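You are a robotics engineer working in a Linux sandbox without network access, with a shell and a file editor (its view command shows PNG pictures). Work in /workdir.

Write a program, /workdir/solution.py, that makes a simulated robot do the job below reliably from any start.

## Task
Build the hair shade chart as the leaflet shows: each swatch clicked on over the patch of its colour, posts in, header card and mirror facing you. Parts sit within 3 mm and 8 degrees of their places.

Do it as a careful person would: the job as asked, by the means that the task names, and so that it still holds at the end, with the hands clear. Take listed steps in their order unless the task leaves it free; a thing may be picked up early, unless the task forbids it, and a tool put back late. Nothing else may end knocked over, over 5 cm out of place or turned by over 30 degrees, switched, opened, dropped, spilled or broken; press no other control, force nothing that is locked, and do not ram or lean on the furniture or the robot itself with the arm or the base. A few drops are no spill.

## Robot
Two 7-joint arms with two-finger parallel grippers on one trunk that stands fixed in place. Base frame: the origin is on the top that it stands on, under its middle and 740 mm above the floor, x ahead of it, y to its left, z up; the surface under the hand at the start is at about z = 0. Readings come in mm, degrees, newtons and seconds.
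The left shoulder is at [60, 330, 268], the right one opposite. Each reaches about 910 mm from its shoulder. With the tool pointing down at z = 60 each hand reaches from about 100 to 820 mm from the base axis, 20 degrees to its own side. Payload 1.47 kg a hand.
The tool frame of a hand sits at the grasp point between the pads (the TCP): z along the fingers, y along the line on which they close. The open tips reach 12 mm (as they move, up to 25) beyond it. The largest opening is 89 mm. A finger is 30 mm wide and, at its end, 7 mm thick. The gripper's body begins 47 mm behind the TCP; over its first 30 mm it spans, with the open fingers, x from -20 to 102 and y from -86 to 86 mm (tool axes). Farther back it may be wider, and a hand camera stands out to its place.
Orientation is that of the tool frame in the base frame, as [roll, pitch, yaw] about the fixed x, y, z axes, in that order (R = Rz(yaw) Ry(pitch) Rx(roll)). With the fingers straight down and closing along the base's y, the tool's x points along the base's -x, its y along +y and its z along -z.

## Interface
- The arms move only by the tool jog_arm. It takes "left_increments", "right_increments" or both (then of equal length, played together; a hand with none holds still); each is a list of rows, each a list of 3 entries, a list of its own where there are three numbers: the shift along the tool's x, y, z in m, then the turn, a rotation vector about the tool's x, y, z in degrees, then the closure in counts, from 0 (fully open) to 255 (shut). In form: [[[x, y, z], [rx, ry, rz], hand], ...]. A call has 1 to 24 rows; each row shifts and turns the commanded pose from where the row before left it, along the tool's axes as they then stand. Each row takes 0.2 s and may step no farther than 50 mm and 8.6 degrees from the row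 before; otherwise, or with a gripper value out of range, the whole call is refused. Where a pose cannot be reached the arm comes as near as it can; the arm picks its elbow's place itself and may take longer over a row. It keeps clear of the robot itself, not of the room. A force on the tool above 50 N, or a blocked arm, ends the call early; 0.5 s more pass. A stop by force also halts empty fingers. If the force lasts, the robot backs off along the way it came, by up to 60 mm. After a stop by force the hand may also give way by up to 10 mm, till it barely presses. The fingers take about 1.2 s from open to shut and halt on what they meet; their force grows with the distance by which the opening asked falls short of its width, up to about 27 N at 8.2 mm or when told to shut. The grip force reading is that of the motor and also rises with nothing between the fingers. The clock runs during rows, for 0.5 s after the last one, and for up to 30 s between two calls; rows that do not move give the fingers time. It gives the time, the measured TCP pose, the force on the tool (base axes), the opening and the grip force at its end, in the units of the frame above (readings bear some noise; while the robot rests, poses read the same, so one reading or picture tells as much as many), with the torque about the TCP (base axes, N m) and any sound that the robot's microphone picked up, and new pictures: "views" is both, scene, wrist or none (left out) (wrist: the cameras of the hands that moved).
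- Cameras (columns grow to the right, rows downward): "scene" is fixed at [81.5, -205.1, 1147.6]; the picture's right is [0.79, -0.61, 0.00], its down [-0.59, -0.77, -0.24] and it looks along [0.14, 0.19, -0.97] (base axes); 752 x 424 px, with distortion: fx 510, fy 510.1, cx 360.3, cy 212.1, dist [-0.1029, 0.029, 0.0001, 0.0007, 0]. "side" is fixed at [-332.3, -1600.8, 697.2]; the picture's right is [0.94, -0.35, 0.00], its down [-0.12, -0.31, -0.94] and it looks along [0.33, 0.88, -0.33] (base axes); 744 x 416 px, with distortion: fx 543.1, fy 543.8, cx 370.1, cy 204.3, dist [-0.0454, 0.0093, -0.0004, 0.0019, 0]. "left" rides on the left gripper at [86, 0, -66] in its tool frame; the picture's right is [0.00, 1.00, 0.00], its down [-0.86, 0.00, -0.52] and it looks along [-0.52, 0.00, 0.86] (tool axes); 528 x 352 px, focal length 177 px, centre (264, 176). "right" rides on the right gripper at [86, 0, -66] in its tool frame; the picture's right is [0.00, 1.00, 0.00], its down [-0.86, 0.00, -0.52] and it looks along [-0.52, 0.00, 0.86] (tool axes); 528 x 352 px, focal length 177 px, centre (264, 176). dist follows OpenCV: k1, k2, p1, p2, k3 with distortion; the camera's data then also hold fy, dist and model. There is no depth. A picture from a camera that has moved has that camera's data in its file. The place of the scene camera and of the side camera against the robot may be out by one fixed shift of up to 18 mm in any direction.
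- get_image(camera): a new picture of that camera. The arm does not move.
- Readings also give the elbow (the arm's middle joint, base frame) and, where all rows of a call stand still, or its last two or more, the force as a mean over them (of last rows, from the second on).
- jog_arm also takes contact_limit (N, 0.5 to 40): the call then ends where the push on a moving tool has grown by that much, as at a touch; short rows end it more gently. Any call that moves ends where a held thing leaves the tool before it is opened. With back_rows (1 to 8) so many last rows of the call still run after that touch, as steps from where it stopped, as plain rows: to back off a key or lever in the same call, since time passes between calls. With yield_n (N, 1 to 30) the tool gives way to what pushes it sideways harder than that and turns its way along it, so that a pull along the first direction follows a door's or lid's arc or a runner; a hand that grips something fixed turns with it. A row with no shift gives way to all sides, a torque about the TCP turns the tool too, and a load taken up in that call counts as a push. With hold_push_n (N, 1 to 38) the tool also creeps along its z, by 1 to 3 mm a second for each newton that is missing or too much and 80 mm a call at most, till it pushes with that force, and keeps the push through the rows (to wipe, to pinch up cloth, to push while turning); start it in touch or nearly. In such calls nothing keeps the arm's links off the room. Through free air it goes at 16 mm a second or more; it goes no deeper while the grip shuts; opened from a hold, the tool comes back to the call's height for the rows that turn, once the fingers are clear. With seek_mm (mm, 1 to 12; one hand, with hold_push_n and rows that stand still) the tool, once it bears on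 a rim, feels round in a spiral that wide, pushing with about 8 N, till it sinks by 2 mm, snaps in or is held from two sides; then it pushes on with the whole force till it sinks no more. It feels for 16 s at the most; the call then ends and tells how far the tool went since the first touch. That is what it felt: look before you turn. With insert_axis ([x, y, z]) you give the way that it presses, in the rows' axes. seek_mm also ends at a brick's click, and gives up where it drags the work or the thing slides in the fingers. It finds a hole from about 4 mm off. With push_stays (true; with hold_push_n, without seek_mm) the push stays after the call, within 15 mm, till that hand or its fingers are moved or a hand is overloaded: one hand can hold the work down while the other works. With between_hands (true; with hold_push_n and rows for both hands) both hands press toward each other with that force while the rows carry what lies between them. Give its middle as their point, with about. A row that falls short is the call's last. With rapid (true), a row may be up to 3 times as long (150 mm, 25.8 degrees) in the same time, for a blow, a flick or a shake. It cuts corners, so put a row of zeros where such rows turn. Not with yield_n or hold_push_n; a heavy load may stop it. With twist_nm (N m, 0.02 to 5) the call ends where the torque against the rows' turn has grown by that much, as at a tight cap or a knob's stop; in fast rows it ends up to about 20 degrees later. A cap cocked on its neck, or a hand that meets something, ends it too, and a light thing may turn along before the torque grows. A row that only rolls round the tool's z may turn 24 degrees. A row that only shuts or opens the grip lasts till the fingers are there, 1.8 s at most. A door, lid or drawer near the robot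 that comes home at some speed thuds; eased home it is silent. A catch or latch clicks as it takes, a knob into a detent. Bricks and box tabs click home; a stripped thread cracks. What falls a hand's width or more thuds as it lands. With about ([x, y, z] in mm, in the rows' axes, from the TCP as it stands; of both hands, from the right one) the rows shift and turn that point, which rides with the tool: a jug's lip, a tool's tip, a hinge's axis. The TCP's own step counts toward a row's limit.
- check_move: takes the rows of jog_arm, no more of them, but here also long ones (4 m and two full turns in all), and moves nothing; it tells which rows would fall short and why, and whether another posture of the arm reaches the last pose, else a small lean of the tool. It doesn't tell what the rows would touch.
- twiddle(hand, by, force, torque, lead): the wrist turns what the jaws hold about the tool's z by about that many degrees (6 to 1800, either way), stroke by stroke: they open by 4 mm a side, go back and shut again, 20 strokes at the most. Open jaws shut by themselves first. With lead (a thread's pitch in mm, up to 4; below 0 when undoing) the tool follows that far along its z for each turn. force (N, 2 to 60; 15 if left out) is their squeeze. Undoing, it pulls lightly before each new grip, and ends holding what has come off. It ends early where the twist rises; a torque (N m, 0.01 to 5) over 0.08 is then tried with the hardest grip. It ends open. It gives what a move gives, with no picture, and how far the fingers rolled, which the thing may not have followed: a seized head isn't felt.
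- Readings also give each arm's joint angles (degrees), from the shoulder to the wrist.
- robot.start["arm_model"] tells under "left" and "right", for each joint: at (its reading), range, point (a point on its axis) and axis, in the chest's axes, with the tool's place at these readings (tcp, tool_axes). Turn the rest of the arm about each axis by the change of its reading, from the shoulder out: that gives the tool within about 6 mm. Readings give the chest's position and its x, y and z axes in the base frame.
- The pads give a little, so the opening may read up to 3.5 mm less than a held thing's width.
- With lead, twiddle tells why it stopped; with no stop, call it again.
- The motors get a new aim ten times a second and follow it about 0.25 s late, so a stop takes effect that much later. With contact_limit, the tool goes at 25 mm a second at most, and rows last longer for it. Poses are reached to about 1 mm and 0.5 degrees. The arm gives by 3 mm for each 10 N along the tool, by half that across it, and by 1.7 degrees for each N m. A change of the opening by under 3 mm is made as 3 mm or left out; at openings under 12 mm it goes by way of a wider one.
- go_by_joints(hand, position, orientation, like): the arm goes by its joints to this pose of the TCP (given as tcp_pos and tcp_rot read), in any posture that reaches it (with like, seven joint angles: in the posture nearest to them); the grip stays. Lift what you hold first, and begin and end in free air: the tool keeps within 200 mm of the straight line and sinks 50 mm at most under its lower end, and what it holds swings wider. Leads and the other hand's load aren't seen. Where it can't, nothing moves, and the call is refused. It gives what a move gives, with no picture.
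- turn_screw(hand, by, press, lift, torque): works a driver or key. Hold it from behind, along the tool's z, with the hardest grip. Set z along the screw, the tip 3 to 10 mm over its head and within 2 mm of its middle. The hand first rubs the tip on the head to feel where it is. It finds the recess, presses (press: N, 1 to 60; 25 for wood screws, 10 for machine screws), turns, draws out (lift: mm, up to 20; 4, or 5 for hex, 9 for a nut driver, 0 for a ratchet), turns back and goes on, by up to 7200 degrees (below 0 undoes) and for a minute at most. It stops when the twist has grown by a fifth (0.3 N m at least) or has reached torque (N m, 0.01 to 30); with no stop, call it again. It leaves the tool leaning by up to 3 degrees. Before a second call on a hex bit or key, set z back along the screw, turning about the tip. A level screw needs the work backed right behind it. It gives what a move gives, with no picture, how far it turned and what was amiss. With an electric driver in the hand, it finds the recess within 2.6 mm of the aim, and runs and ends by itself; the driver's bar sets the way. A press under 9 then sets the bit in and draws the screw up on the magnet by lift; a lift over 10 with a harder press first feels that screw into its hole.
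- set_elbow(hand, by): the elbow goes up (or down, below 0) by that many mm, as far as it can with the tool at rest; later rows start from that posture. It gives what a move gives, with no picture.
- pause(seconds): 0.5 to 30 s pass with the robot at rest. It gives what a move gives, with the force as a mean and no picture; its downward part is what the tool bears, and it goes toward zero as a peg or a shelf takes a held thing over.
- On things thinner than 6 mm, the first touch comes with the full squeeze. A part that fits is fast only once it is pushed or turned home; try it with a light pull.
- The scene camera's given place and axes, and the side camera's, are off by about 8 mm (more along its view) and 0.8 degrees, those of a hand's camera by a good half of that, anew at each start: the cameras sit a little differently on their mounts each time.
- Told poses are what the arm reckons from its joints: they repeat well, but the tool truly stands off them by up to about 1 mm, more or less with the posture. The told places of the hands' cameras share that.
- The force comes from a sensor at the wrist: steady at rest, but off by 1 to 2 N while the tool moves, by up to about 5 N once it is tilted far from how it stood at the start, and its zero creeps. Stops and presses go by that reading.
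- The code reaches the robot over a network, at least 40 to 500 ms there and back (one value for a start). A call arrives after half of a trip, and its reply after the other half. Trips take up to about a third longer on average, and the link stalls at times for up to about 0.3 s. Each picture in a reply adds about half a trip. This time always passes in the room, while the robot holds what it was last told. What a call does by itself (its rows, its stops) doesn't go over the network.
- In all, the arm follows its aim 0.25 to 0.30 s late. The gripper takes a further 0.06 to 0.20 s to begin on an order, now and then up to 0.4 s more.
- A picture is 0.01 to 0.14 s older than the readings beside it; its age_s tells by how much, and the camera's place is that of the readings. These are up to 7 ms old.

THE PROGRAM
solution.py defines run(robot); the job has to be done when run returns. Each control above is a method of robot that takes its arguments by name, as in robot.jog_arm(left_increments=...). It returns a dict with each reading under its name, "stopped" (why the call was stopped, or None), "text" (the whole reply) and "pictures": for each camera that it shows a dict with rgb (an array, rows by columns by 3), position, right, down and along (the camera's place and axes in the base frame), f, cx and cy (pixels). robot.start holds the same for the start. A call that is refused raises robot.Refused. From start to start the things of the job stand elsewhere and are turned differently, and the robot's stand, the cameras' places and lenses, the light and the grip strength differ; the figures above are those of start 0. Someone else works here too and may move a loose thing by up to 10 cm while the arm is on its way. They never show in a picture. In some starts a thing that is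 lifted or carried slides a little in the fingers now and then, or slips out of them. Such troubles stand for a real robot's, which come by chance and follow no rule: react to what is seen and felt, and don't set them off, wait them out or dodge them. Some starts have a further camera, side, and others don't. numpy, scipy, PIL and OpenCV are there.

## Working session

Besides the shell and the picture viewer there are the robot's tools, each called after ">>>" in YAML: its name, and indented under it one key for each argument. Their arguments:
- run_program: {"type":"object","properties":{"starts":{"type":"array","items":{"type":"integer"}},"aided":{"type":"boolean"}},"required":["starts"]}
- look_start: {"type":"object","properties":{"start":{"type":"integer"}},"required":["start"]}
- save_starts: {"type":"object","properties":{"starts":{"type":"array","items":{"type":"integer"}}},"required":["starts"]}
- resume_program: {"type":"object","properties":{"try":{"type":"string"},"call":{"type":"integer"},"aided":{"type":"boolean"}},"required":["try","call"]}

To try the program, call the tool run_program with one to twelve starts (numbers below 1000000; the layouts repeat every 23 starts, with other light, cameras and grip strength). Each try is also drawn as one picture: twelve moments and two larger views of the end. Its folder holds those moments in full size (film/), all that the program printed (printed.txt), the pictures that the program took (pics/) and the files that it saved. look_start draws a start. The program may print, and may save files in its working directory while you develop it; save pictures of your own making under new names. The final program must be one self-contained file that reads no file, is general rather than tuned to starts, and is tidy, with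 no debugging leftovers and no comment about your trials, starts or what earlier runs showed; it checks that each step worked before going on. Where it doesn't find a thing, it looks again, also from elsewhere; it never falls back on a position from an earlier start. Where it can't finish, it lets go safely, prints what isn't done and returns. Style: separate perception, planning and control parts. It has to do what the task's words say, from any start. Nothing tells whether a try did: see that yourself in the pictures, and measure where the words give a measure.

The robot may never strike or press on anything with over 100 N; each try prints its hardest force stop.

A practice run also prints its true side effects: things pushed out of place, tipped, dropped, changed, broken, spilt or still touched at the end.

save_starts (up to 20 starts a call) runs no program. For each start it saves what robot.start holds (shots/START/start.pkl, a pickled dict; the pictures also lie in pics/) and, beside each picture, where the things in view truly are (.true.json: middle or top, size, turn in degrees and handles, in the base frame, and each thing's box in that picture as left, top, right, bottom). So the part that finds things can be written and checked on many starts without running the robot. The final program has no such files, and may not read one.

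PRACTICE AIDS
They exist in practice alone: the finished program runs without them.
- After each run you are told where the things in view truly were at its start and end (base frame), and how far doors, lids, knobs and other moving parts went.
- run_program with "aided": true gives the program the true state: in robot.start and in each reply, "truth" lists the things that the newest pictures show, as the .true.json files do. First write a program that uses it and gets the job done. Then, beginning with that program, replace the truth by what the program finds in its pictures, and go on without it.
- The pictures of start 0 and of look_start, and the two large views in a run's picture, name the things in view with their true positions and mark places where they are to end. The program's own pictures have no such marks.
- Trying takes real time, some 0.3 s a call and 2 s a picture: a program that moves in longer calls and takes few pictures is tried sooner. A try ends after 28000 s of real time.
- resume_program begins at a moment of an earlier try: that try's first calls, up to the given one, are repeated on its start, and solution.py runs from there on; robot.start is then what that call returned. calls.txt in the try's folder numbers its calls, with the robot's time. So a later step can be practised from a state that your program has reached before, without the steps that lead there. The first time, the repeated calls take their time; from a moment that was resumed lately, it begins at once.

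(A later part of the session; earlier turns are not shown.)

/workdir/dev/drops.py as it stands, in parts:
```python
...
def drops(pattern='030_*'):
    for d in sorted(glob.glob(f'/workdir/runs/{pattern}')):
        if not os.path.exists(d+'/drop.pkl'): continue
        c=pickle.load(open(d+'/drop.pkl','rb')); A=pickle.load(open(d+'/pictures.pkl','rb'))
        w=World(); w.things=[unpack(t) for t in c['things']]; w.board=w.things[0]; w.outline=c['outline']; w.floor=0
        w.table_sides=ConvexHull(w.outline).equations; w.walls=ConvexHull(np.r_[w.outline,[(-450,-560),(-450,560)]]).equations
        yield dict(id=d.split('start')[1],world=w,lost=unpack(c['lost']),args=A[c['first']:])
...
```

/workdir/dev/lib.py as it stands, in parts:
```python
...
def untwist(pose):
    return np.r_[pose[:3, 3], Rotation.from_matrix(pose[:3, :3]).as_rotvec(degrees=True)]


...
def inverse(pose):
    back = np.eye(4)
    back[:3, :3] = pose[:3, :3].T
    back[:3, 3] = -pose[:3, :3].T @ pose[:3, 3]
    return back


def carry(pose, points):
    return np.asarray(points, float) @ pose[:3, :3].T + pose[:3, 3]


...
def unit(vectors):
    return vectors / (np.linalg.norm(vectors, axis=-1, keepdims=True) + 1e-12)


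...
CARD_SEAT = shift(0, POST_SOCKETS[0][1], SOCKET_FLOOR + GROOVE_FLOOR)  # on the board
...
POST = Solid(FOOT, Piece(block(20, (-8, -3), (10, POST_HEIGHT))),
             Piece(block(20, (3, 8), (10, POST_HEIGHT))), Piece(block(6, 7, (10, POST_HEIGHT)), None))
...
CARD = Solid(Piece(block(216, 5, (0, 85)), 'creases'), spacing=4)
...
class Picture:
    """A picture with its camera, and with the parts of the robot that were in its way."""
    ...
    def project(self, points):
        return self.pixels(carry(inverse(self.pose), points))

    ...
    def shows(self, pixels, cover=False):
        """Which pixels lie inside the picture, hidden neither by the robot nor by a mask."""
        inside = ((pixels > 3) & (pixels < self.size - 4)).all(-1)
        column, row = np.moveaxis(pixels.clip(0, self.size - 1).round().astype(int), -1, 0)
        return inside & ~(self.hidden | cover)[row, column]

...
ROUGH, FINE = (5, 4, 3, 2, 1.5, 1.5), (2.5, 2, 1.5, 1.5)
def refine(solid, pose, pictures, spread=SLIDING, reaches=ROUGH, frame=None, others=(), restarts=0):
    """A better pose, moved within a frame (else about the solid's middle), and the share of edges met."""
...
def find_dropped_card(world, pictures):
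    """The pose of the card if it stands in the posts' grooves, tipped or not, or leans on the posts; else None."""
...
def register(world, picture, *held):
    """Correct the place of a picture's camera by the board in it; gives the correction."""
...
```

```bash
cd /workdir && cat src/i_lookout.py src/j_job.py
```

```text
class Lookout:
    """Moves the hands' cameras about and keeps the world up to date."""

    def __init__(self, rig, world):
        self.rig, self.planner, self.world = rig, rig.planner, world
        self.missing = []  # parts that were sought in vain

    def visit(self, view):
        """A picture from a viewpoint; None if it cannot be reached."""
        hand = self.rig.hands[view.arm]
        try:
            hand.set_opening(OPEN)
            self.rig.bring(view.arm, view.posture, room=120)
        except Trouble:
            return None
        return hand.picture()

    def scan(self, spots=None):
        """Pictures from on high until each spot, by default of the whole table, has been seen from two places."""
        if spots is None:
            spots = grid(np.arange(-150, 900, 35), np.arange(-850, 851, 35), [0])
            spots = spots[cdist(spots, [arm.foot for arm in self.planner.arms]).min(1) < 780]

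        def near(eye):
            return np.linalg.norm(spots[:, :2] - eye[:2], axis=1) < 430

        def gain(view):
            seen = sum((shown * (1 + (np.linalg.norm(eye - view.camera[:3, 3]) < 140)) for eye, shown in covered), 0)
            return (sights[view] * wanted * np.maximum(2 - seen, 0)).sum() - self.planner.travel(view.posture, view.arm.posture) / 20

        sights = {view: self.planner.in_sight(view, spots) & near(view.camera[:3, 3]) for view in self.planner.high_viewpoints()}
        pictures, covered = [], []
        while sights and len(pictures) < 14:
            wanted = self.world.inside(spots) > 10
            view = max(sights, key=gain)
            if gain(view) < 15:
                break
            del sights[view]
            picture = self.visit(view)
            if picture:
                self.world.widen(picture)
                pictures.append(picture)
                covered.append((picture.eye, picture.shows(picture.project(spots)) & near(picture.eye)))
        return pictures

    def look_at(self, points, count, arms=None, distances=(230, 300), slants=(15, 35), front=None):
        """Pictures of some points from directions that differ as much as they can; from their front, if they have one."""
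        def merit(view):
            novelty = min([apart(view.camera, picture.pose)[1] for picture in pictures] + [120])
            return novelty - self.planner.travel(view.posture, view.arm.posture) / 4 - view.camera[2, 3] / 10

        views, pictures = self.planner.viewpoints_on(points, arms or self.planner.arms, distances, slants), []
        views = [view for view in views if front is None or unit(view.camera[:3, 3] - points.mean(0)) @ front > 0.35] or views
        for _ in range(count + 3):
            if views and len(pictures) < count:
                view = max(views, key=merit)
                views.remove(view)
                pictures += filter(None, [self.visit(view)])
        return pictures

    def calibrate(self, pictures):
        """Find how each camera sits on its hand, and correct the pictures and the board's pose."""
        board, steps = self.world.board, []
        for hand in self.rig.hands.values():
            own = [picture for picture in pictures if picture.side == hand.side]
            error, pose, met = calibrate(board.pose, own)
            if met > 0.7:
                hand.camera_error = error
                steps.append(untwist(inverse(board.pose) @ pose))
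                for picture in own:
                    picture.mount(error)
        if steps:
            board.pose = board.pose @ twist(np.mean(steps, 0))

    def find_furniture(self, pictures):
        """Start the world anew with the board, the leaflet, and the rack with the card."""
        world = self.world
        pose = find_board(world, pictures)
        if pose is None:
            raise Trouble('the board was not found')
        world.board = Thing('board', BOARD, pose)
        world.things = [world.board]
        self.calibrate(pictures)
        for name, solid, heights in (('leaflet', LEAFLET, (20, 100)), ('rack', RACK, (8,))):
            pose = find_large(world, pictures, solid, heights)
            if pose is None:
                raise Trouble(f'the {name} was not found')
            world.things.append(Thing(name, solid, pose))
        world.leaflet, world.rack = world.things[1:]
        pose = find_racked_card(world, pictures)
        if pose is None:
            raise Trouble('the header card was not found')
        world.things.append(Thing('header card', CARD, pose))

    def survey(self):
        """Find everything on the table; gives the pictures that were taken."""
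        world, start = self.world, self.rig.robot.start['pictures']
        pictures = [self.rig.picture(start[hand.side], hand) for hand in self.rig.hands.values()]
        for picture in pictures + [self.rig.picture(start['scene'])]:
            world.widen(picture)
        for hand in self.rig.hands.values():
            hand.move(shift(z=max(0, world.TALLEST + 40 - hand.pose[2, 3])) @ hand.pose)
        for attempts_left in (2, 1, 0):
            pictures += self.scan()
            try:
                self.find_furniture(pictures)
            except Trouble:
                if attempts_left:
                    continue
                raise
            parts = find_parts(world, pictures)
            if len(parts) == sum(PART_COUNTS.values()):
                break
        world.things += parts
        world.things += find_clutter(world, pictures)
        world.floor = 0
        spots = carry(world.board.pose, [(*patch, BOARD_TOP) for patch in PATCHES + POST_SOCKETS])
        for arm in self.planner.arms:
            pictures += self.look_at(spots, 3, [arm])
        self.calibrate(pictures)
        for part in parts:
            part.pose = refine(part.solid, part.pose, pictures, reaches=FINE, others=world.besides(part))[0]
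            part.colour = colour_of(part.solid, part.pose, pictures)
        return pictures

    def look_around(self, place, reach, distances):
        """Three pictures of the table around a place."""
        pictures = self.look_at(place * [1, 1, 0] + grid((-reach, 0, reach), (-reach, 0, reach), [10]), 3, distances=distances)
        for picture in pictures:
            register(self.world, picture)
        return pictures

    def locate(self, part, lost):
        """Seek a part around its last place, then everywhere; gives its pose, or None, and the pictures.

        A faint find counts if both searches make it.  Other parts whose places turn
        out to be empty are added to the lost ones.
        """
        world, guess, faint = self.world, replace(part), []
        for around in (carry(part.pose, part.solid.middle), None):
            pictures = self.scan() if around is None else self.look_around(around, 90, (280, 350))
            for closer in (False, True):
                lost += world.missed_in(pictures)
                world.things = world.besides(*lost)
                guess.pose, met = find_stray(world, pictures, guess, around)
                if met > (0.68 if closer else 0.8) and (closer or not guess.fallen):
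                    return guess.pose, pictures
                if not closer:
                    around = carry(guess.pose, part.solid.middle)
                    pictures = self.look_around(around, 40, (190, 240)) + pictures[:3]
            faint += [guess.pose] * bool(met > 0.5)
        return guess.pose if len(faint) == 2 and alike(*faint, 4, 8) else None, pictures

    def locate_card(self):
        """Seek the card in its rack and at the posts; gives its pose, or None, and the pictures."""
        world = self.world
        for slot, find in ((world.rack.pose @ CARD_SLOT, find_racked_card), (world.board.pose @ CARD_SEAT, find_dropped_card)):
            pictures = self.look_at(carry(slot, CARD.corners), 3, distances=(300, 380), slants=(35, 50), front=-slot[:3, 1])
            for picture in pictures:
                register(world, picture)
            pose = find(world, pictures)
            if pose is not None:
                break
        return pose, pictures

    def search(self, lost):
        """Find loose parts again; those that are not found are dropped from the world."""
        world, lost = self.world, list(lost)
        world.things, world.floor = world.besides(*lost), POST_HEIGHT + 25
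        while lost:
            part = lost[0]
            pose, pictures = self.locate_card() if part.solid is CARD else self.locate(part, lost)
            if pose is not None and part.solid is SWATCH and pose[2, 2] > 0.8:
                colour = colour_of(SWATCH, pose, pictures)
                part = min((other for other in lost + self.missing if other.solid is SWATCH),
                           key=lambda other: np.linalg.norm((other.colour - colour) * [0.3, 1, 1]))
            lost, self.missing = ([other for other in parts if other is not part] for parts in (lost, self.missing))
            part.pose, part.seen, part.fitted = part.pose if pose is None else pose, pose, False
            (self.missing if pose is None else world.things).append(part)
        world.floor = 0

    def confirm(self, part, picture):
        """Check in a close picture that a part and its neighbours are still where they were, else find them."""
        world, pose = self.world, part.pose
        lost = world.missed_in([picture])
        if part.solid is CARD:
            pose = refine(CARD, pose, [picture], (2, 1, 0, 2, 0, 0.5), FINE, pose, world.besides(part))[0]
        elif picture.shows(picture.project(part.corners)).mean() > 0.6:
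            turns = (0, 90) if part.solid is POST and not part.fallen else (0,)
            others = world.before(part, [picture]) if part.fallen else world.besides(part)
            pose, met = best_turn(part.solid, pose, [picture], turns, others=others)
            lost += [part] * bool(met < (0.4 if part.fallen else 0.55) and part not in lost)
        if lost:
            self.search(lost)
            return False
        part.pose, planned = pose, part.pose
        return alike(pose, planned, 6, 8)

    def inspect(self, parts):
        """Look at fitted parts from several sides, and find again those that do not sit in their places."""
        pictures = self.look_at(np.concatenate([part.corners for part in parts]), 3, distances=(300, 380))
        for picture in pictures:
            register(self.world, picture)
        self.search([part for part in parts if not sits(self.world, part, pictures)])


class Fitter:
    """Picks parts up and fits them to the board."""

    TOUCH = 5.0  # the force in N that counts as meeting something

    def __init__(self, rig, world, lookout):
        self.rig, self.planner, self.world, self.lookout = rig, rig.planner, world, lookout
        self.hand = self.part = self.grip = None  # the hand at work, if any, and what it is after
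        self.held = None  # the part's pose in the tool frame

    # ---- handling

    def approach(self, part, transfer):
        """Bring the fingers down to a part; tells whether it was where the plan has it."""
        hand, grip = self.rig.hands[transfer.arm], transfer.grip
        hand.set_opening(grip.opening)
        self.rig.bring(hand.arm, *transfer.pick.postures[::2], room=100)
        if not part.fitted and not self.lookout.confirm(part, hand.picture()):
            return False
        self.hand, self.part, self.grip, self.held, self.rig.sounds = hand, part, grip, inverse(grip.tool), ''
        part.pose = part.pose @ grip.skew
        hand.move(grip.hover(part.pose))
        goal = grip.hover(part.pose, 0 if grip.width else 4)
        if not hand.feel(goal, contact_limit=self.TOUCH) and not (part.fallen and alike(hand.pose, goal, 4, 5)):
            raise Trouble(f'the fingers met something on their way to the {part.name}')
        return True

    def lift(self):
        hand, part = self.hand, self.part
        hand.set_opening(0)
        if abs(hand.arm.opening - self.grip.width) > 2.5:
            raise Trouble(f'the fingers did not close on the {part.name}')
        self.world.things.remove(part)
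        hand.arm.load = load_of(part.solid, self.held)
        self.bring_part(shift(z=LIFTS[part.solid]) @ hand.aim @ self.held, stride=15)

    def holds(self):
        return self.hand.arm.load is not None and abs(self.hand.arm.opening - self.grip.width) < 2.5

    def listen(self):
        self.part.clicked = self.rig.sounds.rfind('snap') > self.rig.sounds.rfind('pop')

    def check_hold(self):
        self.part.pose = self.hand.pose @ self.held
        self.listen()
        if not self.holds():
            raise Trouble(f'the {self.part.name} slipped out')

    def bring_part(self, pose, **options):
        """Move the held part straight to a pose; tells whether it got there untouched."""
        arrived = self.hand.feel(pose @ inverse(self.held), **options)
        self.check_hold()
        return arrived

    def set_down(self):
        """Lower the held part until it rests on something."""
        pose = self.hand.aim @ self.held
        self.bring_part(shift(z=-2 - carry(pose, self.part.solid.corners)[:, 2].min()) @ pose, contact_limit=3)

    def let_go(self):
        """Open the fingers and back away from the part."""
        hand, part, grip = self.hand, self.part, self.grip
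        hand.set_opening(max(grip.release, hand.arm.opening))
        if part not in self.world.things:
            self.world.things.append(part)
        hand.arm.load = self.hand = None
        hand.feel(shift(*(grip.hover(part.pose) - grip.hover(part.pose, 0))[:3, 3]) @ hand.aim)
        self.listen()

    def give_up(self, transfer):
        """After a trouble, put back what the hand holds and get it clear."""
        if self.hand:
            self.part.pose = self.hand.pose @ self.held
            with suppress(Trouble):
                self.check_hold()
                self.bring_part(shift(z=max(0, transfer.goal[2, 3] + LIFTS[self.part.solid] - self.part.pose[2, 3])) @ self.part.pose)
                self.rig.bring(transfer.arm, *transfer.pick.postures[::-2])
            with suppress(Trouble):
                self.check_hold()
                self.set_down()
            self.let_go()

    def drag(self, goal):
        """Press on the part with the fingertips and draw it along."""
        hand, part, start = self.hand, self.part, self.part.pose
        hand.feel(shift(z=-9) @ hand.aim, stride=2, contact_limit=3)
        hand.push(5, np.tile(np.r_[(goal - start)[:3, 3] @ hand.aim[:3, :3], 0, 0, 0] / 20, (20, 1)))
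        part.pose = hand.pose @ self.held
        self.let_go()
        self.lookout.search([part])
        if alike(part.pose, start, 5, 5):
            raise Trouble(f'the {part.name} did not follow the fingers')

    # ---- sighting

    def post_watcher(self):
        """Bring the free hand to where its camera sees the held part from the side; None if it cannot get there."""
        busy, part = self.hand.arm, self.part
        arm, closing = self.planner.other(busy), self.hand.pose[:3, 1]
        spots = carry(part.pose, part.solid.corners * [1, 1, 0.5])
        views = self.planner.viewpoints_on(spots, [arm], (200, 270, 340), (45, 60))

        def merit(view):
            sight = view.camera[:3, 3] - part.pose[:3, 3]
            return abs(unit(sight) @ closing) - np.linalg.norm(sight) / 800

        self.rig.hands[arm].set_opening(OPEN)
        for view in sorted(views, key=merit, reverse=True):
            room = self.planner.room(busy, [busy.posture], [view.posture]).min()
            if room > 45 and self.rig.travel(arm, view.posture):
                return self.rig.hands[arm]
        return None

    def sight(self, watcher=None):
        """Measure how the held part stands to the board; tells whether it showed well."""
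        part, pictures = self.part, [hand.picture() for hand in (self.hand, watcher) if hand]
        tool = [register(self.world, picture, part) for picture in pictures][0] @ self.hand.pose
        pose, met = fit_in_hand(part.solid, tool @ inverse(self.grip.tool), tool, pictures)
        if met > 0.5:
            part.pose, self.held = pose, inverse(self.hand.pose) @ pose
        return met > 0.6

    def allow_for_slide(self, goal):
        """Go above the goal in a posture that suits the way the part has come to sit in the fingers."""
        arm, self.grip = self.hand.arm, copy(self.grip)
        self.grip.tool, arm.load = inverse(self.held), load_of(self.part.solid, self.held)
        place = Errand(self.planner, self.part).reach(arm, self.grip, goal, self.grip.release)
        if place is None:
            raise Trouble(f'the {self.part.name} has slid too far in the fingers')
        self.rig.bring(arm, *place.postures[::-2])
        self.check_hold()

    # ---- fitting

    def insert(self, goal, attempt):
        """Sight the part above its goal and make attempts, the later ones a little to the side.

        A swatch is first sighted by its own hand's camera alone.
        """
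        if self.part.solid is SWATCH and self.sight() and attempt(goal):
            return
        watcher = None
        for aside in ((0, 0), (0, 0), *circle(1.5, 4)):
            self.bring_part(shift(z=LIFTS[self.part.solid]) @ goal)
            watcher = watcher or self.post_watcher()
            self.sight(watcher)
            if not alike(self.held, inverse(self.grip.tool), 20, 8):
                self.allow_for_slide(goal)
                watcher = self.post_watcher()
                self.sight(watcher)
            if attempt(goal @ shift(*aside)):
                return
        raise Trouble(f'the {self.part.name} did not go into its place')

    def click_on(self, goal):
        """Lower a swatch onto its peg, feeling for it if need be, and press it home; tells whether it went on."""
        def height():
            self.check_hold()
            return self.part.pose[2, 3] - goal[2, 3]

        self.bring_part(shift(z=PEG_HEIGHT + 2) @ goal, contact_limit=self.TOUCH)
        self.bring_part(shift(z=-1) @ goal, stride=2, contact_limit=self.TOUCH)
        if height() > PEG_HEIGHT / 2:
            self.hand.press(24, seek_mm=4)
        if height() < PEG_HEIGHT / 2 and not self.part.clicked:
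            self.hand.press(24)
        return height() < 1.5 or self.part.clicked

    def press_home(self):
        """Press with the shut fingers on a swatch that sits on its peg but was not heard to click."""
        pressed = abs(self.hand.press(30)) > 22
        self.let_go()
        self.part.clicked = pressed

    def plug_in(self, goal):
        """Lower the foot of a post or of the mirror into its socket; tells whether it went in."""
        self.bring_part(shift(z=BOARD_TOP - SOCKET_FLOOR + 6) @ goal, contact_limit=self.TOUCH)
        self.bring_part(shift(z=-2) @ goal, stride=3, contact_limit=8)
        return self.part.pose[2, 3] < goal[2, 3] + 4

    def lead_in(self, mouth, watcher):
        """Lead the card into the tops of the grooves, one corner after the other; tells whether it went freely."""
        def tipped(along, height, angle):
            return mouth @ shift(along - 108, 0, height) @ turn(y=-angle) @ shift(108)

        for height in (10, 5):
            self.bring_part(tipped(2.5, height, 4), stride=10)
            self.sight(watcher)
        unloaded = self.hand.reading('wrist_torque')
        for step in ((2.5, -4, 4), (2.5, -9, 4), (-3, -9, 4), (-3, -9, 1.2), (-3, -9, 0), (0, -12, 0), (0, -18, 0)):
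            self.bring_part(tipped(*step), stride=4, contact_limit=3)
            if np.linalg.norm(self.hand.reading('wrist_torque') - unloaded) > 0.17:
                self.bring_part(shift(z=mouth[2, 3] + 20 - self.part.pose[2, 3]) @ self.part.pose, stride=10)
                return False
        return True

    def slide_in(self, goal):
        """Bring the card down between the posts."""
        watcher = self.post_watcher()
        if not watcher:
            raise Trouble('no camera can be brought to face the header card')
        if not any(self.lead_in(goal @ shift(z=POST_HEIGHT - GROOVE_FLOOR), watcher) for _ in range(4)):
            raise Trouble('the header card did not go into the grooves')
        self.bring_part(shift(z=3) @ goal, stride=4, contact_limit=8)
        self.bring_part(shift(z=-1) @ goal, stride=2, contact_limit=2)

    def deliver(self, transfer, final):
        """Carry the held part to the goal of a transfer, leave it there and see how it stands."""
        part, upright = self.part, not self.part.fallen
        self.lift()
        self.rig.bring(transfer.arm, *transfer.place.postures[::-2])
        self.check_hold()
        if not final:
            self.set_down()
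        elif part.solid is CARD:
            self.slide_in(transfer.goal)
        else:
            self.insert(transfer.goal, self.click_on if part.solid is SWATCH else self.plug_in)
        part.pose = transfer.goal
        self.let_go()
        if final and part.solid is not CARD:
            picture = self.rig.hands[transfer.arm].picture()
            register(self.world, picture)
            if not sits(self.world, part, [picture]):
                raise Trouble(f'the {part.name} does not sit in its place')
        elif not final and not upright:
            self.lookout.search([part])

    def carry_out(self, part, transfer, goals):
        if not self.approach(part, transfer):
            return
        if part.fitted:
            self.press_home()
        elif transfer.grip.width:
            self.deliver(transfer, any(transfer.goal is goal for goal in goals))
        else:
            self.drag(transfer.goal)

    def fit(self, part, goals):
        """Bring a part to one of its goal poses, trying again after each trouble."""
        failed = []
        self.lookout.search([part] if part not in self.world.things else [])
        for _ in range(16):
            if part not in self.world.things:
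                raise Trouble(f'the {part.name} is lost')
            for goal in goals:
                if alike(part.pose, goal, *((8, 15) if part.clicked else (3, 6))):
                    part.pose, part.fitted = goal, True
            if part.fitted and (part.clicked or part.solid is not SWATCH):
                return
            transfer = Errand(self.planner, part, failed).plan(goals)
            if transfer is None:
                raise Trouble(f'no hand can bring the {part.name} to its place')
            try:
                self.carry_out(part, transfer, goals)
            except Trouble:
                failed.append((transfer.arm, transfer.grip))
                self.give_up(transfer)
                self.lookout.search([part])
        raise Trouble(f'the {part.name} could not be fitted')


# =============================================================================
# The job
# =============================================================================


def list_steps(world, pictures):
    """Each part with the poses in which it may end, in the leaflet's order."""
    board = world.board.pose
    swatches, posts, cards, mirrors = ([thing for thing in world.things if thing.solid is solid]
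                                       for solid in (SWATCH, POST, CARD, MIRROR))
    patches = np.array([colour_at(carry(board, PATCH_SPOTS + [*patch, 0]), pictures) for patch in PATCHES])
    pegs = pair_colours(np.array([swatch.colour for swatch in swatches]), patches)
    steps = []
    for peg, swatch in sorted(zip(pegs, swatches), key=lambda pair: pair[0]):
        swatch.name = f'swatch for patch {peg + 1}'
        steps.append((swatch, [board @ shift(*PEGS[peg], BOARD_TOP)]))
    posts.sort(key=lambda post: carry(inverse(board), post.pose[:3, 3])[0])
    steps += [(post, [board @ shift(*socket, SOCKET_FLOOR) @ turn(z=yaw) for yaw in (0, 180)])
              for post, socket in zip(posts, POST_SOCKETS)]
    steps += [(card, [board @ CARD_SEAT]) for card in cards]
    return steps + [(mirror, [board @ shift(*MIRROR_SOCKET, SOCKET_FLOOR)]) for mirror in mirrors]


def build(fitter, steps):
    """Fit the parts that are not yet in their places, going on past those that fail."""
    for part, goals in steps:
        posts_in = sum(other.fitted for other, _ in steps if other.solid is POST) == len(POST_SOCKETS)
        if not part.fitted and (posts_in or part.solid is not CARD):
            try:
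                fitter.fit(part, goals)
            except Trouble as trouble:
                print(f'Trouble: {trouble}.')


def run(robot):
    world = World()
    rig = Rig(robot, world)
    lookout = Lookout(rig, world)
    fitter = Fitter(rig, world, lookout)
    try:
        steps = list_steps(world, lookout.survey())
        for _ in range(2):
            build(fitter, steps)
            lookout.inspect([part for part, _ in steps if part.fitted])
            if all(part.fitted for part, _ in steps):
                break
    except Trouble as trouble:
        print(f'Not done: {trouble}.')
        return
    left = [part.name for part, _ in steps if not part.fitted]
    left += [f'a {KINDS[solid][0]} that was not found' for solid, count in PART_COUNTS.items()
             for _ in range(count - sum(part.solid is solid for part, _ in steps))]
    print(f'Not fitted: {", ".join(left)}.' if left else 'The chart is built.')
```

```bash
cd /workdir && for f in t_dropcard.py t_tight.py cases.py drops.py tail_log.py tail_slip.py tail_carddrop.py story.sh brief.sh ed.py build.sh; do echo "=== $f"; cat dev/$f; done
```

```text
=== t_dropcard.py
from drops import *
import lib
for c in drops():
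    w=c['world']; P=[Picture(*a) for a in c['args']]; seat=w.board.pose@CARD_SEAT; m=carry(seat,CARD.middle)
    front=[p for p in P if unit(p.eye-m)@-seat[:3,1]>0.25 and p.shows(p.project(carry(seat,CARD.corners))).mean()>.7][:3]
    for p in front: register(w,p)
    t=time.time(); pose=find_dropped_card(w,front)
    print(c['id'],len(front),None if pose is None else (carry(pose,CARD.middle).round(),untwist(inverse(seat)@pose).round(1),refine(CARD,pose,front,reaches=FINE)[1].round(2),print_evidence(pose,front).round(2)),round(time.time()-t,1))
=== t_tight.py
from t_why import *
from t_mover import chain
for s,n,pose in ((17,'purple',None),(11,'brown',None),(12,'brown',flat(124.8,395.4,159)),(20,'purple',None),(20,'pink',None),(9,'red',None),(13,'post',None),(5,'pink',flat(41,-251,-153)),(21,'pink',flat(129,-268,50)),(6,'silver',None),(12,'silver',None)):
    w,rig,part,goals=prepare(s,n,pose,int(n=='post')); t=time.time()
    p=part.pose
    print(s,n,p[:2,3].round(),round(heading(p)),chain(rig,part,goals),round(time.time()-t,1)); part.pose=p
=== cases.py
from tlib import *
import lib
def unpack(t):
    name,solid,pose,colour,fitted=t
    return Thing(name,getattr(lib,solid) if isinstance(solid,str) else Solid(Piece(solid,None)),pose,colour,None,fitted)
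NAMES='black brown gold silver purple red orange pink'.split()
def cases(pattern='023_*'):
    for d in sorted(glob.glob(f'/workdir/runs/{pattern}')):
        A=pickle.load(open(d+'/pictures.pkl','rb'))
        for i,c in enumerate(pickle.load(open(d+'/cases.pkl','rb'))):
            w=World(); w.things=[unpack(t) for t in c['things']]; w.board=w.things[0]; w.outline=c['outline']; w.floor=0
            w.table_sides=ConvexHull(w.outline).equations; w.walls=ConvexHull(np.r_[w.outline,[(-450,-560),(-450,560)]]).equations
            lost=unpack(c['lost']); key=NAMES[int(lost.name[-1])-1] if lost.solid is SWATCH else lost.name
            T=sorted([t for t in c['truth'] if key in t['name']],key=lambda t:(t['centre'][2]>45)*200+np.linalg.norm(np.array(t['centre'][:2])-lost.pose[:2,3]))
            yield dict(id=d.split('start')[1]+'.'+str(i),world=w,lost=lost,key=key,true=T[0] if T else None,args=[A[n] for n in c['pictures']],parts=[unpack(t) for t in c['parts']],goals=c['goals'],survey=A[:16])
def crop(p,things,centre,half=55,S=3,out=200):
    u,v=(p.project(np.array([centre]))[0]+.5)*S; r=int(70*p.lens[0,0]/np.linalg.norm(p.eye-centre)*S)
    return cv2.resize(cv2.getRectSubPix(draw(p,things,S),(2*r,2*r),(float(u),float(v))),(out,out),interpolation=cv2.INTER_AREA)
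def grid_image(ims,cols,path):
    ims=ims+[ims[0]*0]*(-len(ims)%cols)
    cv2.imwrite(path,np.vstack([np.hstack(ims[i:i+cols]) for i in range(0,len(ims),cols)]))
ALL=[]
def _one(a): return a[0](ALL[a[1]])
def each(f,ids=None):
    from multiprocessing import Pool
    cv2.setNumThreads(1)
    ALL[:]=[c for c in cases() if not ids or c['id'] in ids or c['key'] in ids]
    with Pool(2) as pool: yield from pool.imap(_one,[(f,i) for i in range(len(ALL))])
=== drops.py
from cases import *
import os
def drops(pattern='030_*'):
    for d in sorted(glob.glob(f'/workdir/runs/{pattern}')):
        if not os.path.exists(d+'/drop.pkl'): continue
        c=pickle.load(open(d+'/drop.pkl','rb')); A=pickle.load(open(d+'/pictures.pkl','rb'))
        w=World(); w.things=[unpack(t) for t in c['things']]; w.board=w.things[0]; w.outline=c['outline']; w.floor=0
        w.table_sides=ConvexHull(w.outline).equations; w.walls=ConvexHull(np.r_[w.outline,[(-450,-560),(-450,560)]]).equations
        yield dict(id=d.split('start')[1],world=w,lost=unpack(c['lost']),args=A[c['first']:])
if __name__=='__main__':
    ims=[]
    for c in drops():
        if c['id'] in ('120','130','122','131'): continue
        m=carry(c['world'].board.pose@CARD_SEAT,CARD.middle)
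        for i in (0,3,4,5):
            p=Picture(*c['args'][i]); u,v=p.project(m[None])[0]
            im=cv2.getRectSubPix(((p.rgb[:,:,::-1]/255)**.7*255).astype(np.uint8),(200,130),(float(u),float(v))); im=cv2.resize(im,(340,221),interpolation=cv2.INTER_CUBIC)
            cv2.putText(im,c['id'],(3,15),0,.5,(0,255,255)); ims.append(im)
    grid_image(ims,4,'/tmp/s.png')
=== tail_log.py


# ---------------------------------------------------------------- development log (not part of the final program)
import pickle, re, time, traceback
np.set_printoptions(suppress=True, precision=1, linewidth=220)
_LOG = open('log.txt', 'w'); _PICS = []; _N = [0]
def _note(*a): print(*a, file=_LOG, flush=True)
def _p(T): return f'{T[:3, 3]} h{heading(T):.1f} t{np.degrees(np.arccos(min(1, abs(T[2, 2])))):.1f}'
def _wrap(owner, name, after=None, before=None):
    f = getattr(owner, name) if not isinstance(owner, dict) else owner[name]
    def g(*a, **k):
        if before: before(*a, **k)
        r = f(*a, **k)
        if after: after(r, *a, **k)
        return r
    if isinstance(owner, dict): owner[name] = g
    else: setattr(owner, name, g)
def _call(r, rig, name, **k):
    _N[0] += 1
    s = k.get('hand') or ('left' if 'left_increments' in k else 'right')
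    extra = {a: v for a, v in r.items() if not re.match('truth|left joints|right joints|left_|right_|chest|clock|pictures|text|stopped|head', a)}
    opt = {a: v for a, v in k.items() if a in ('contact_limit', 'hold_push_n', 'seek_mm')}
    _note(f"  #{_N[0]} {r['clock']:.0f}s {name[:2]} {s[0]}", np.array(r[s + '_tcp_pos']), 'F', np.array(r[s + '_force']), 'T', np.array(r[s + '_wrist_torque']).round(2).tolist(), 'w', r[s + '_gripper_width'], opt or '',
          (np.array(r[s + '_joint angles']) - k['like']).round() if 'like' in k and np.abs(np.array(r[s + '_joint angles']) - k['like']).max() > 8 else '', re.sub(r'stopped in (row \d+) \(\w+ hand\)', r'\1', r['stopped'] or '')[:70], str(extra).replace('tool went since the first touch', '')[:150] if extra else '')
_wrap(Rig, 'call', _call)
_rc = Rig.call
def _rc2(rig, name, **k):
    try: return _rc(rig, name, **k)
    except rig.robot.Refused as e:
        arm = [a for a in rig.hands if a.side == k.get('hand')]
        _note('REFUSED', e, np.array(k.get('position')), *[(a.posture, np.array(k['like']), rig.planner.clearance(a, np.linspace(a.posture, k['like'], 7), a.opening)) for a in arm]); raise
Rig.call = _rc2
def _pic(r, hand):
    _N[0] += 1; _note(f'  #{_N[0]} picture {len(_PICS) - 1} {hand.side}', r.eye)
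_wrap(Hand, 'picture', _pic)
_wrap(Picture, '__init__', None, lambda self, *a: _PICS.append(a))
_wrap(Trouble, '__init__', None, lambda self, *a: _note('TROUBLE', *a))
_G = globals()
_wrap(_G, 'calibrate', lambda r, *a: _note('calib', untwist(r[0]).round(2).tolist(), _p(r[1]), round(r[2], 2)))
_wrap(_G, 'register', lambda r, w, *a: _note('   board offset', untwist(inverse(w.board.pose) @ r @ w.board.pose)))
_wrap(_G, 'fit_in_hand', lambda r, solid, pose, tool, pics: (_DEPTH.__setitem__(0, 0), _note('   in hand', len(pics), untwist(inverse(tool @ shift(z=15)) @ r[0] @ inverse(pose) @ tool @ shift(z=15)), round(r[1], 2), _true(solid, r[0]))), lambda *a: _DEPTH.__setitem__(0, 1))
_TRUTH = []
def _true(solid, pose):
    c = carry(pose, {SWATCH: (0, -24.5, 9), POST: (0, 0, 52), MIRROR: (0, 5.5, 47), CARD: (0, 0, 42.5)}[solid])
    key = {SWATCH: 'swatch', POST: 'post', MIRROR: 'mirror', CARD: 'card'}[solid]
    near = sorted([t for t in _TRUTH if key in t['name']], key=lambda t: np.linalg.norm(c - t['centre']))[:1]
    return ''.join(f"TRUE-EST {np.array(t['centre']) - c} {(t['yaw'] - heading(pose) + 90) % 180 - 90:.1f}" for t in near)
_wrap(_G, 'find_parts', lambda r, *a: _note('parts', [(t.name, _p(t.pose)) for t in r]))
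_wrap(_G, 'find_clutter', lambda r, *a: _note('clutter', [(t.solid.low[:2], t.solid.high[:2]) for t in r]))
_DEPTH = [0]
def _ref(r, solid, pose, pictures, *a, **k):
    if len(pictures) <= 3 and solid is not BOARD and not _DEPTH[0]: _note('     fit', untwist(inverse(pose) @ r[0]), round(r[1], 2))
_wrap(_G, 'refine', _ref)
_wrap(_G, 'find_parts', lambda *a: _DEPTH.__setitem__(0, 0), lambda *a: _DEPTH.__setitem__(0, 1))
_wrap(_G, 'find_stray', lambda r, w, pics, part, around: (_DEPTH.__setitem__(0, 0), _note('STRAY', part.name, _p(r[0]), r[0][2, :3].round(2).tolist(), round(r[1], 2), _true(part.solid, r[0]))), lambda *a: _DEPTH.__setitem__(0, 1))
for _n in ('find_racked_card', 'find_dropped_card'): _wrap(_G, _n, lambda r, *a: (_DEPTH.__setitem__(0, 0), _note('CARD', r is not None and _p(r))), lambda *a: _DEPTH.__setitem__(0, 1))
_WORLDS = []
def _plan(r, e, goals):
    if r is None or e.part.fallen:
        names = {SWATCH: 'SWATCH', POST: 'POST', MIRROR: 'MIRROR', CARD: 'CARD', BOARD: 'BOARD', RACK: 'RACK', LEAFLET: 'LEAFLET'}
        pack = lambda t: (t.name, names.get(t.solid) or t.solid.corners, t.pose, t.colour, t.fitted)
        _WORLDS.append(dict(lost=pack(e.part), things=[pack(t) for t in e.world.besides(e.part)], outline=e.world.outline, goals=goals, planned=r is not None))
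        pickle.dump(_WORLDS, open('worlds.pkl', 'wb'))
    _note('PLAN', e.part.name, _p(e.part.pose), *(['NONE'] if r is None else [r.arm.side, 'grip', r.grip.width, 'lean', *[int(np.degrees(np.arccos(-(p @ r.grip.tool)[2, 2].clip(-1, 1)))) for p in (e.part.pose, r.goal)], 'DRAG' if not r.grip.width else 'SKEW' if np.trace(r.grip.skew) < 3.999 else '' if r.grip in GRIPS[e.part.solid] else 'TAIL', f'cost {r.cost:.1f} = g{r.grip.cost:.1f} p{r.pick.cost:.1f} q{r.place.cost:.1f} ->', _p(r.goal)]))
_wrap(Errand, 'plan', _plan)
_wrap(Lookout, 'search', None, lambda self, lost: _note('SEARCH', [t.name for t in lost]))
_wrap(_G, 'sits', lambda r, w, part, pics: _note('SITS' if len(pics) == 1 else 'INSPECT', part.name, r))
_run = run
def run(robot):
    gi = robot.get_image
    def get_image(**k):
        r = gi(**k); t = r.get('truth') or []
        _TRUTH[:] = t['things'] if isinstance(t, dict) else t
        return r
    robot.get_image = get_image
    t = time.process_time()
    try:
        _run(robot)
    except Exception:
        _note(traceback.format_exc()); print(traceback.format_exc()[-300:])
    finally:
        _note('cpu', time.process_time() - t)
        pickle.dump(_PICS, open('pictures.pkl', 'wb'))
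=== tail_slip.py


# ---- dev: let some parts fall on purpose on their way, then go on as usual
_lift = Fitter.lift; _seen = []; _chance = []
def _lift2(self):
    _lift(self)
    part, hand = self.part, self.hand
    if not _chance:
        _chance.append(np.random.default_rng(int(abs(self.rig.robot.start['left_tcp_pos'][0]) * 10) + _SEED))
        _chance.append(set(_chance[0].choice(8, 3, replace=False)) | {_chance[0].choice((8, 9, 11, 12, 12))})
    chance, chosen = _chance
    if part in _seen: return
    _seen.append(part)
    if len(_seen) - 1 not in chosen: return
    transfer = _LAST[0]
    self.rig.bring(transfer.arm, *transfer.place.postures[::-2])
    way = unit(chance.normal(size=2)); spot = chance.normal(size=2) * 35
    if part.solid is not SWATCH: spot = (self.world.board.pose[:2, 3] - transfer.goal[:2, 3]) * 0.5
    hand.feel(shift(*(spot - 50 * way), chance.choice((0, 30, 60, 90))) @ hand.aim)
    hand.closure = int(np.interp(self.grip.release + 10, hand.WIDTHS, hand.COUNTS))
    hand.feel(shift(*100 * way) @ hand.aim, stride=chance.choice((35, 49)))
    hand.feel(shift(*-50 * way, 20) @ hand.aim); hand.set_opening(0)
    _note('DEV DROP', part.name)
    self.check_hold()
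Fitter.lift = _lift2
_LAST = [None]; _SEED = 1
_wrap(Errand, 'plan', lambda r, *a: _LAST.__setitem__(0, r))
=== tail_carddrop.py


# ---- dev: drop the card above its goal or on its way, take pictures and stop
class _Stop(BaseException): pass
_lift = Fitter.lift; _LAST = [None]
_wrap(Errand, 'plan', lambda r, *a: _LAST.__setitem__(0, r))
def _lift2(self):
    _lift(self)
    part, hand, transfer = self.part, self.hand, _LAST[0]
    if part.solid is not CARD: return
    chance = np.random.default_rng(int(abs(self.rig.robot.start['left_tcp_pos'][0]) * 10))
    self.rig.bring(transfer.arm, *transfer.place.postures[::-2])
    hand.feel(shift(*chance.normal(size=2) * chance.choice((1, 3, 8)), chance.choice((0, 10))) @ hand.aim)
    _note('DEV DROP', part.name, _p(hand.pose @ self.held))
    hand.set_opening(14); hand.jog(np.zeros((4, 6))); hand.set_opening(0)
    self.part.pose = hand.pose @ self.held
    self.let_go()
    w = self.world; w.things.remove(part); w.floor = POST_HEIGHT + 25
    n = len(_PICS)
    P = self.lookout.look_around(carry(part.pose, CARD.middle), 90, (280, 350))
    P += self.lookout.look_at(carry(w.board.pose @ CARD_SEAT, CARD.corners), 3, distances=(300, 380), slants=(35, 50))
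    P += self.lookout.scan()
    names = {SWATCH: 'SWATCH', POST: 'POST', MIRROR: 'MIRROR', CARD: 'CARD', BOARD: 'BOARD', RACK: 'RACK', LEAFLET: 'LEAFLET'}
    pack = lambda t: (t.name, names.get(t.solid) or t.solid.corners, t.pose, t.colour, t.fitted)
    pickle.dump(dict(lost=pack(part), things=[pack(t) for t in w.things], outline=w.outline, first=n, truth=list(_TRUTH)), open('drop.pkl', 'wb'))
    raise Trouble('DEV STOP')
Fitter.lift = _lift2
_build = build
def build(fitter, steps):
    for part, goals in steps:
        if part.solid is CARD:
            fitter.carry_out(part, Errand(fitter.planner, part).plan(goals), goals)
        fitter.fit(part, goals)
=== story.sh
#!/bin/bash
# the unusual events of a run
for d in "$@"; do echo "== $d"; grep -n "PLAN\|STRAY\|DEV\|TROUBLE\|SEARCH\|REFUSED\|stopped\|CARD\|SITS.*False\|INSPECT.*False\|limit at\|Error" $d/log.txt | grep -v "SEARCH \[\]\|slipped out" | sed 's/swatch for patch/sw/; s/ F \[.*\] w / w /; s/cost \([0-9.]*\) = [^>]*->/c\1 ->/' | cut -c1-${W:-150} | awk '/PLAN/ && !/DRAG|NONE|TAIL/ && / 0\. *\] h[-0-9.]* t0.0 (left|right).* (18\.|6\.) *\] h/ {next} {print}'; done
=== brief.sh
#!/bin/bash
# short view of logs: dev/brief.sh runs/015_*
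for d in "$@"; do echo "== $d: refused $(grep -c REFUSED $d/log.txt) drags $(grep -c DRAG $d/log.txt) two-cam $(grep -c 'in hand 2' $d/log.txt) $(grep cpu $d/log.txt | cut -c1-8)"; grep -n "TROUBLE\|NONE\|SITS.*False\|INSPECT.*False\|Error\|left the\|out of reach\|above 50\|blocked" $d/log.txt | grep -v "run_path\|raise \|REFUSED\|slipped out" | sed 's/ F \[.*\] w / w /' | cut -c1-${W:-150} | head -${N:-12}; done
=== ed.py
def sub(path, old, new, count=1):
    path='/workdir/src/'+path if '/' not in path else path
    s=open(path).read(); assert old in s, (path, old); open(path,'w').write(s.replace(old,new,count))
def between(path, first, last, new):
    """replace from the text first up to (not including) the text last"""
    path='/workdir/src/'+path if '/' not in path else path
    s=open(path).read(); i=s.index(first); j=len(s) if last is None else s.index(last,i+1); open(path,'w').write(s[:i]+new+s[j:])
=== build.sh
#!/bin/bash
# usage: dev/build.sh [tail.py]   -> dev/lib.py (library), solution.py (library [+ tail])
cd /workdir; cat src/[a-z]_*.py > dev/lib.py
if [ -n "$1" ]; then cat dev/lib.py "$1" > solution.py; else cp dev/lib.py solution.py; fi
```

```bash
cd /workdir && cat > dev/t_seat.py <<'EOF'
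from drops import *
import lib
for c in drops():
    w=c['world']; P=[Picture(*a) for a in c['args']]; seat=w.board.pose@CARD_SEAT; m=carry(seat,CARD.middle)
    front=[p for p in P if unit(p.eye-m)@-seat[:3,1]>0.25 and p.shows(p.project(carry(seat,CARD.corners))).mean()>.7][:3]
    for p in front: register(w,p)
    posts=[t for t in w.things if t.solid is POST]
    pose,met=refine(CARD,seat,front,(2,2,2,1,1,2),ROUGH[1:],seat,posts)
    pose2,met2=refine(CARD,seat,front,(2,2,2,1,1,2),ROUGH[1:],seat)
    free=find_dropped_card(w,front)
    print(c['id'],len(front),untwist(inverse(seat)@pose).round(1),round(met,2),round(met2,2), None if free is None else (untwist(inverse(seat)@free).round(1),refine(CARD,free,front,reaches=FINE)[1].round(2),refine(CARD,free,front,reaches=FINE,others=posts)[1].round(2)))
EOF
PYTHONPATH=dev python3 dev/t_seat.py; cat dev/t_why.py dev/t_mover.py
```

```text
from t_plan import *
def prepare(s,name,pose=None,index=0):
    f,w,rig=setup(s); b=w.board.pose
    by=lambda n:[t for t in w.things if t.name==n]
    jobs=[(by(n)[0],[b@shift(*p,BOARD_TOP)]) for n,p in zip(names,PEGS) if by(n)]
    jobs+=[(t,[b@shift(*p,SOCKET_FLOOR)@turn(z=a) for a in (0,180)]) for t,p in zip(by('post'),POST_SOCKETS)]
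    jobs+=[(by('card')[0],[b@CARD_SEAT]),(by('mirror')[0],[b@shift(*MIRROR_SOCKET,SOCKET_FLOOR)])]
    for part,goals in jobs:
        if part is by(name)[index]: break
        part.pose=goals[0]
    if pose is not None: part.pose=pose
    return w,rig,part,goals
def why(w,rig,part,choices,n=3):
    pl=rig.planner; res=[]
    for arm in pl.arms:
        for g in choices:
            top,bottom=g.hover(part.pose),g.hover(part.pose,0)
            tools=np.array([shift(*share*(top-bottom)[:3,3])@bottom for share in (1,.7,.45,.2,0)])
            for e in ELBOWS:
                q,good=arm.solve(tools,arm.seeds(tools,e))
                if good.all():
                    c=pl.clearance(arm,q,g.opening,None,(part,),alone=True); res.append((c.min(),arm,g,e,q,c))
    res.sort(key=lambda r:-r[0])
    for c,arm,g,e,q,cc in res[:n]:
        k=cc.argmin(); C,R,L=arm.body(q[k:k+1],g.opening); C=C[0]
        per={t.name:(t.solid.gap(carry(inverse(t.pose),C))-R)[L>=3].min() for t in w.things if t is not part}
        per['trunk']=(cdist(C,pl.trunk[:,:3])-pl.trunk[:,3]-R[:,None])[L>=3].min(); o=pl.other(arm).spheres_now(0,1); per['other']=(cdist(C,o[:,:3])-o[:,3]-R[:,None])[L>=3].min()
        per['own']=(cdist(C[L>=5],C[L<=2])-R[L<=2]-R[L>=5,None]).min(); per['wall']=(-(C[:,:2]@w.walls[:,:2].T+w.walls[:,2]).max(1)-R)[L>=3].min()
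        print('   ',arm.side,'tool z',g.tool[:3,2].round(2),'elbow',e,cc.round(1),{k:round(float(v),1) for k,v in per.items() if v<14},'slack',arm.slack(q).min().round(), 'room',pl.room(arm,q[::2],pl.parkings(pl.other(arm))).min(1).max().round())
def plot(w,rig,part,r=170):
    im=np.full((400,400,3),255,np.uint8); c=part.pose[:2,3]; S=200/r
    px=lambda P:np.c_[200-(P[:,1]-c[1])*S,200-(P[:,0]-c[0])*S].astype(np.int32)
    for t in w.things:
        for p in t.solid.pieces: cv2.polylines(im,[cv2.convexHull(px(carry(t.pose,p.corners)))],True,(0,0,255) if t is part else (0,0,0))
    for x,y,z,rad in rig.planner.trunk:
        if z<220: cv2.circle(im,tuple(map(int,px(np.array([[x,y]]))[0])),int(rad*S),(255,0,0))
    return im
if __name__=='__main__':
    ims=[]
    for s,n,pose,i in ((17,'purple',None,0),(5,'pink',flat(41,-251,-153),0),(21,'pink',flat(129,-268,50),0),(7,'post',flat(225,-375,107),0),(6,'silver',None,0),(12,'silver',None,0)):
        w,rig,part,goals=prepare(s,n,pose,i); print(s,n); ims.append(plot(w,rig,part))
        for ch in ((GRIPS[SWATCH],NIPS,PRESSES) if part.solid is SWATCH else (GRIPS[part.solid],)): why(w,rig,part,ch,1)
    sheet(ims,'/tmp/s.png',3)
from t_plan import *
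from multiprocessing import Pool
def chain(rig,part,goals):
    out=[]
    for leg in range(4):
        tr=Errand(rig.planner,part).plan(goals)
        if tr is None: return out+['NONE']
        done=any(tr.goal is g for g in goals)
        out.append(('drag' if not tr.grip.width else 'tail' if tr.grip not in GRIPS[part.solid] else 'ok' if done else 'stop')+f'{tr.cost:.0f}')
        part.pose=tr.goal
        if done: return out
    return out+['LOOP']
def one(a):
    s,N,seed=a; cv2.setNumThreads(1)
    f,w,rig=setup(s); b=w.board.pose; rng=np.random.default_rng(s+100*seed); res=[]
    by=lambda n:[t for t in w.things if t.name==n]
    jobs=[(by(n)[0],[b@shift(*p,BOARD_TOP)]) for n,p in zip(names,PEGS) if by(n)]
    jobs+=[(t,[b@shift(*p,SOCKET_FLOOR)@turn(z=a) for a in (0,180)]) for t,p in zip(by('post'),POST_SOCKETS)]
    jobs+=[(by('card')[0],[b@CARD_SEAT]),(by('mirror')[0],[b@shift(*MIRROR_SOCKET,SOCKET_FLOOR)])]
    for part,goals in jobs:
        home=part.pose
        for k in range(N+1 if part.solid is not CARD else 1):
            while k:
                mid=shift(*carry(home,part.solid.middle))
                pose=shift(*unit(rng.normal(size=2))*rng.uniform(50,100))@mid@turn(z=rng.uniform(-30,30))@inverse(mid)@home
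                pts=carry(pose,part.solid.samples[::3,:3])
                if Errand.room_around(type('E',(),dict(planner=rig.planner,world=w,part=part)),pts).min()>8: break
            part.pose=pose if k else home; start=part.pose
            res.append((s,part.name,k,start,chain(rig,part,goals)))
        part.pose=goals[0]
    return res
if __name__=='__main__':
    N,seed=int(sys.argv[1]),int(sys.argv[2]); R=[]
    with Pool(2) as pool:
        for res in pool.imap(one,[(s,N,seed) for s in range(23)]):
            R+=res
            for s,n,k,start,c in res:
                if c[-1] in('NONE','LOOP') or (not k and len(c)>1): print(s,n,k,start[:2,3].round(),round(heading(start)),c,flush=True)
    pickle.dump(R,open('/tmp/mover.pkl','wb'))
    from collections import Counter
    print(Counter(' '.join(re.sub(r'\d','',x) for x in r[4]) for r in R if r[2]))Traceback (most recent call last):
  File "/workdir/dev/t_seat.py", line 1, in <module>
    from drops import *
  File "/workdir/dev/drops.py", line 1, in <module>
    from cases import *
  File "/workdir/dev/cases.py", line 1, in <module>
    from tlib import *
  File "/workdir/dev/tlib.py", line 2, in <module>
    from lib import *
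  File "/workdir/dev/lib.py", line 16, in <module>
    import cv2
ModuleNotFoundError: No module named 'cv2'
```

```bash
cd /workdir && echo "PP=$PYTHONPATH"; which python3 python; python3 dev/t_seat.py
```

```text
/bin/python3
/bin/python
120 3 [-0.9 -3.9  2.8 -1.7 -0.1 -0.3] 0.76 0.61 (array([14.2,  0.9,  3.7,  2.2, -0.9, -1.3]), np.float64(0.76), np.float64(0.85))
121 3 [-1.   1.3 -0.2  1.5  0.5 -2.6] 0.35 0.42 (array([-17.8,   4.8,  24.3,   4.2,  25.1,  -1.5]), np.float64(0.88), np.float64(0.96))
122 3 [-0.2 -0.9 -1.8  0.1  0.6 -1. ] 0.36 0.32 (array([ 14.2,   1. ,  21.5,   0.9, -24.6,   0. ]), np.float64(0.89), np.float64(0.94))
123 2 [ 0.5 -0.7 -0.4  0.1  0.3 -1.8] 0.39 0.51 (array([ 28. ,   5.8,  26.6,   5.7, -26.5,   1. ]), np.float64(0.9), np.float64(0.92))
124 3 [ 0.  -1.1  1.   0.4 -0.6  0.6] 0.58 0.62 (array([-4.7,  1.2, -9.5,  0.6,  6. , -0.4]), np.float64(0.89), np.float64(0.92))
126 3 [ 0.5  6.7 -0.6  2.8  0.2 -0.7] 0.51 0.49 None
127 3 [ 0.1  1.2 -1.8 -2.3 -0.9  0.1] 0.46 0.47 (array([ -6. , -11.6, -23. ,   1. ,   0.3,   0.3]), np.float64(0.77), np.float64(0.8))
128 3 [ 0.8 -1.8  0.  -0.8 -0.4 -0. ] 0.3 0.3 (array([-15.3,   2.2,  21.6,   0.9,  24.3,  -0.5]), np.float64(0.81), np.float64(0.84))
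129 2 [-0.5  2.9  0.3  2.3  0.1 -0.2] 0.2 0.34 None
130 3 [-0.8 -0.3  0.8  0.9 -0.1 -0.1] 0.91 0.79 (array([-7.8, -4.8,  6.1,  2.3,  1.3,  1.5]), np.float64(0.89), np.float64(0.91))
131 3 [-1.5  0.8  2.8  2.4 -0.5 -0.7] 0.55 0.45 (array([-21.2,   2. ,  22.6,   0.8,  25.1,   0.2]), np.float64(0.87), np.float64(0.89))
```

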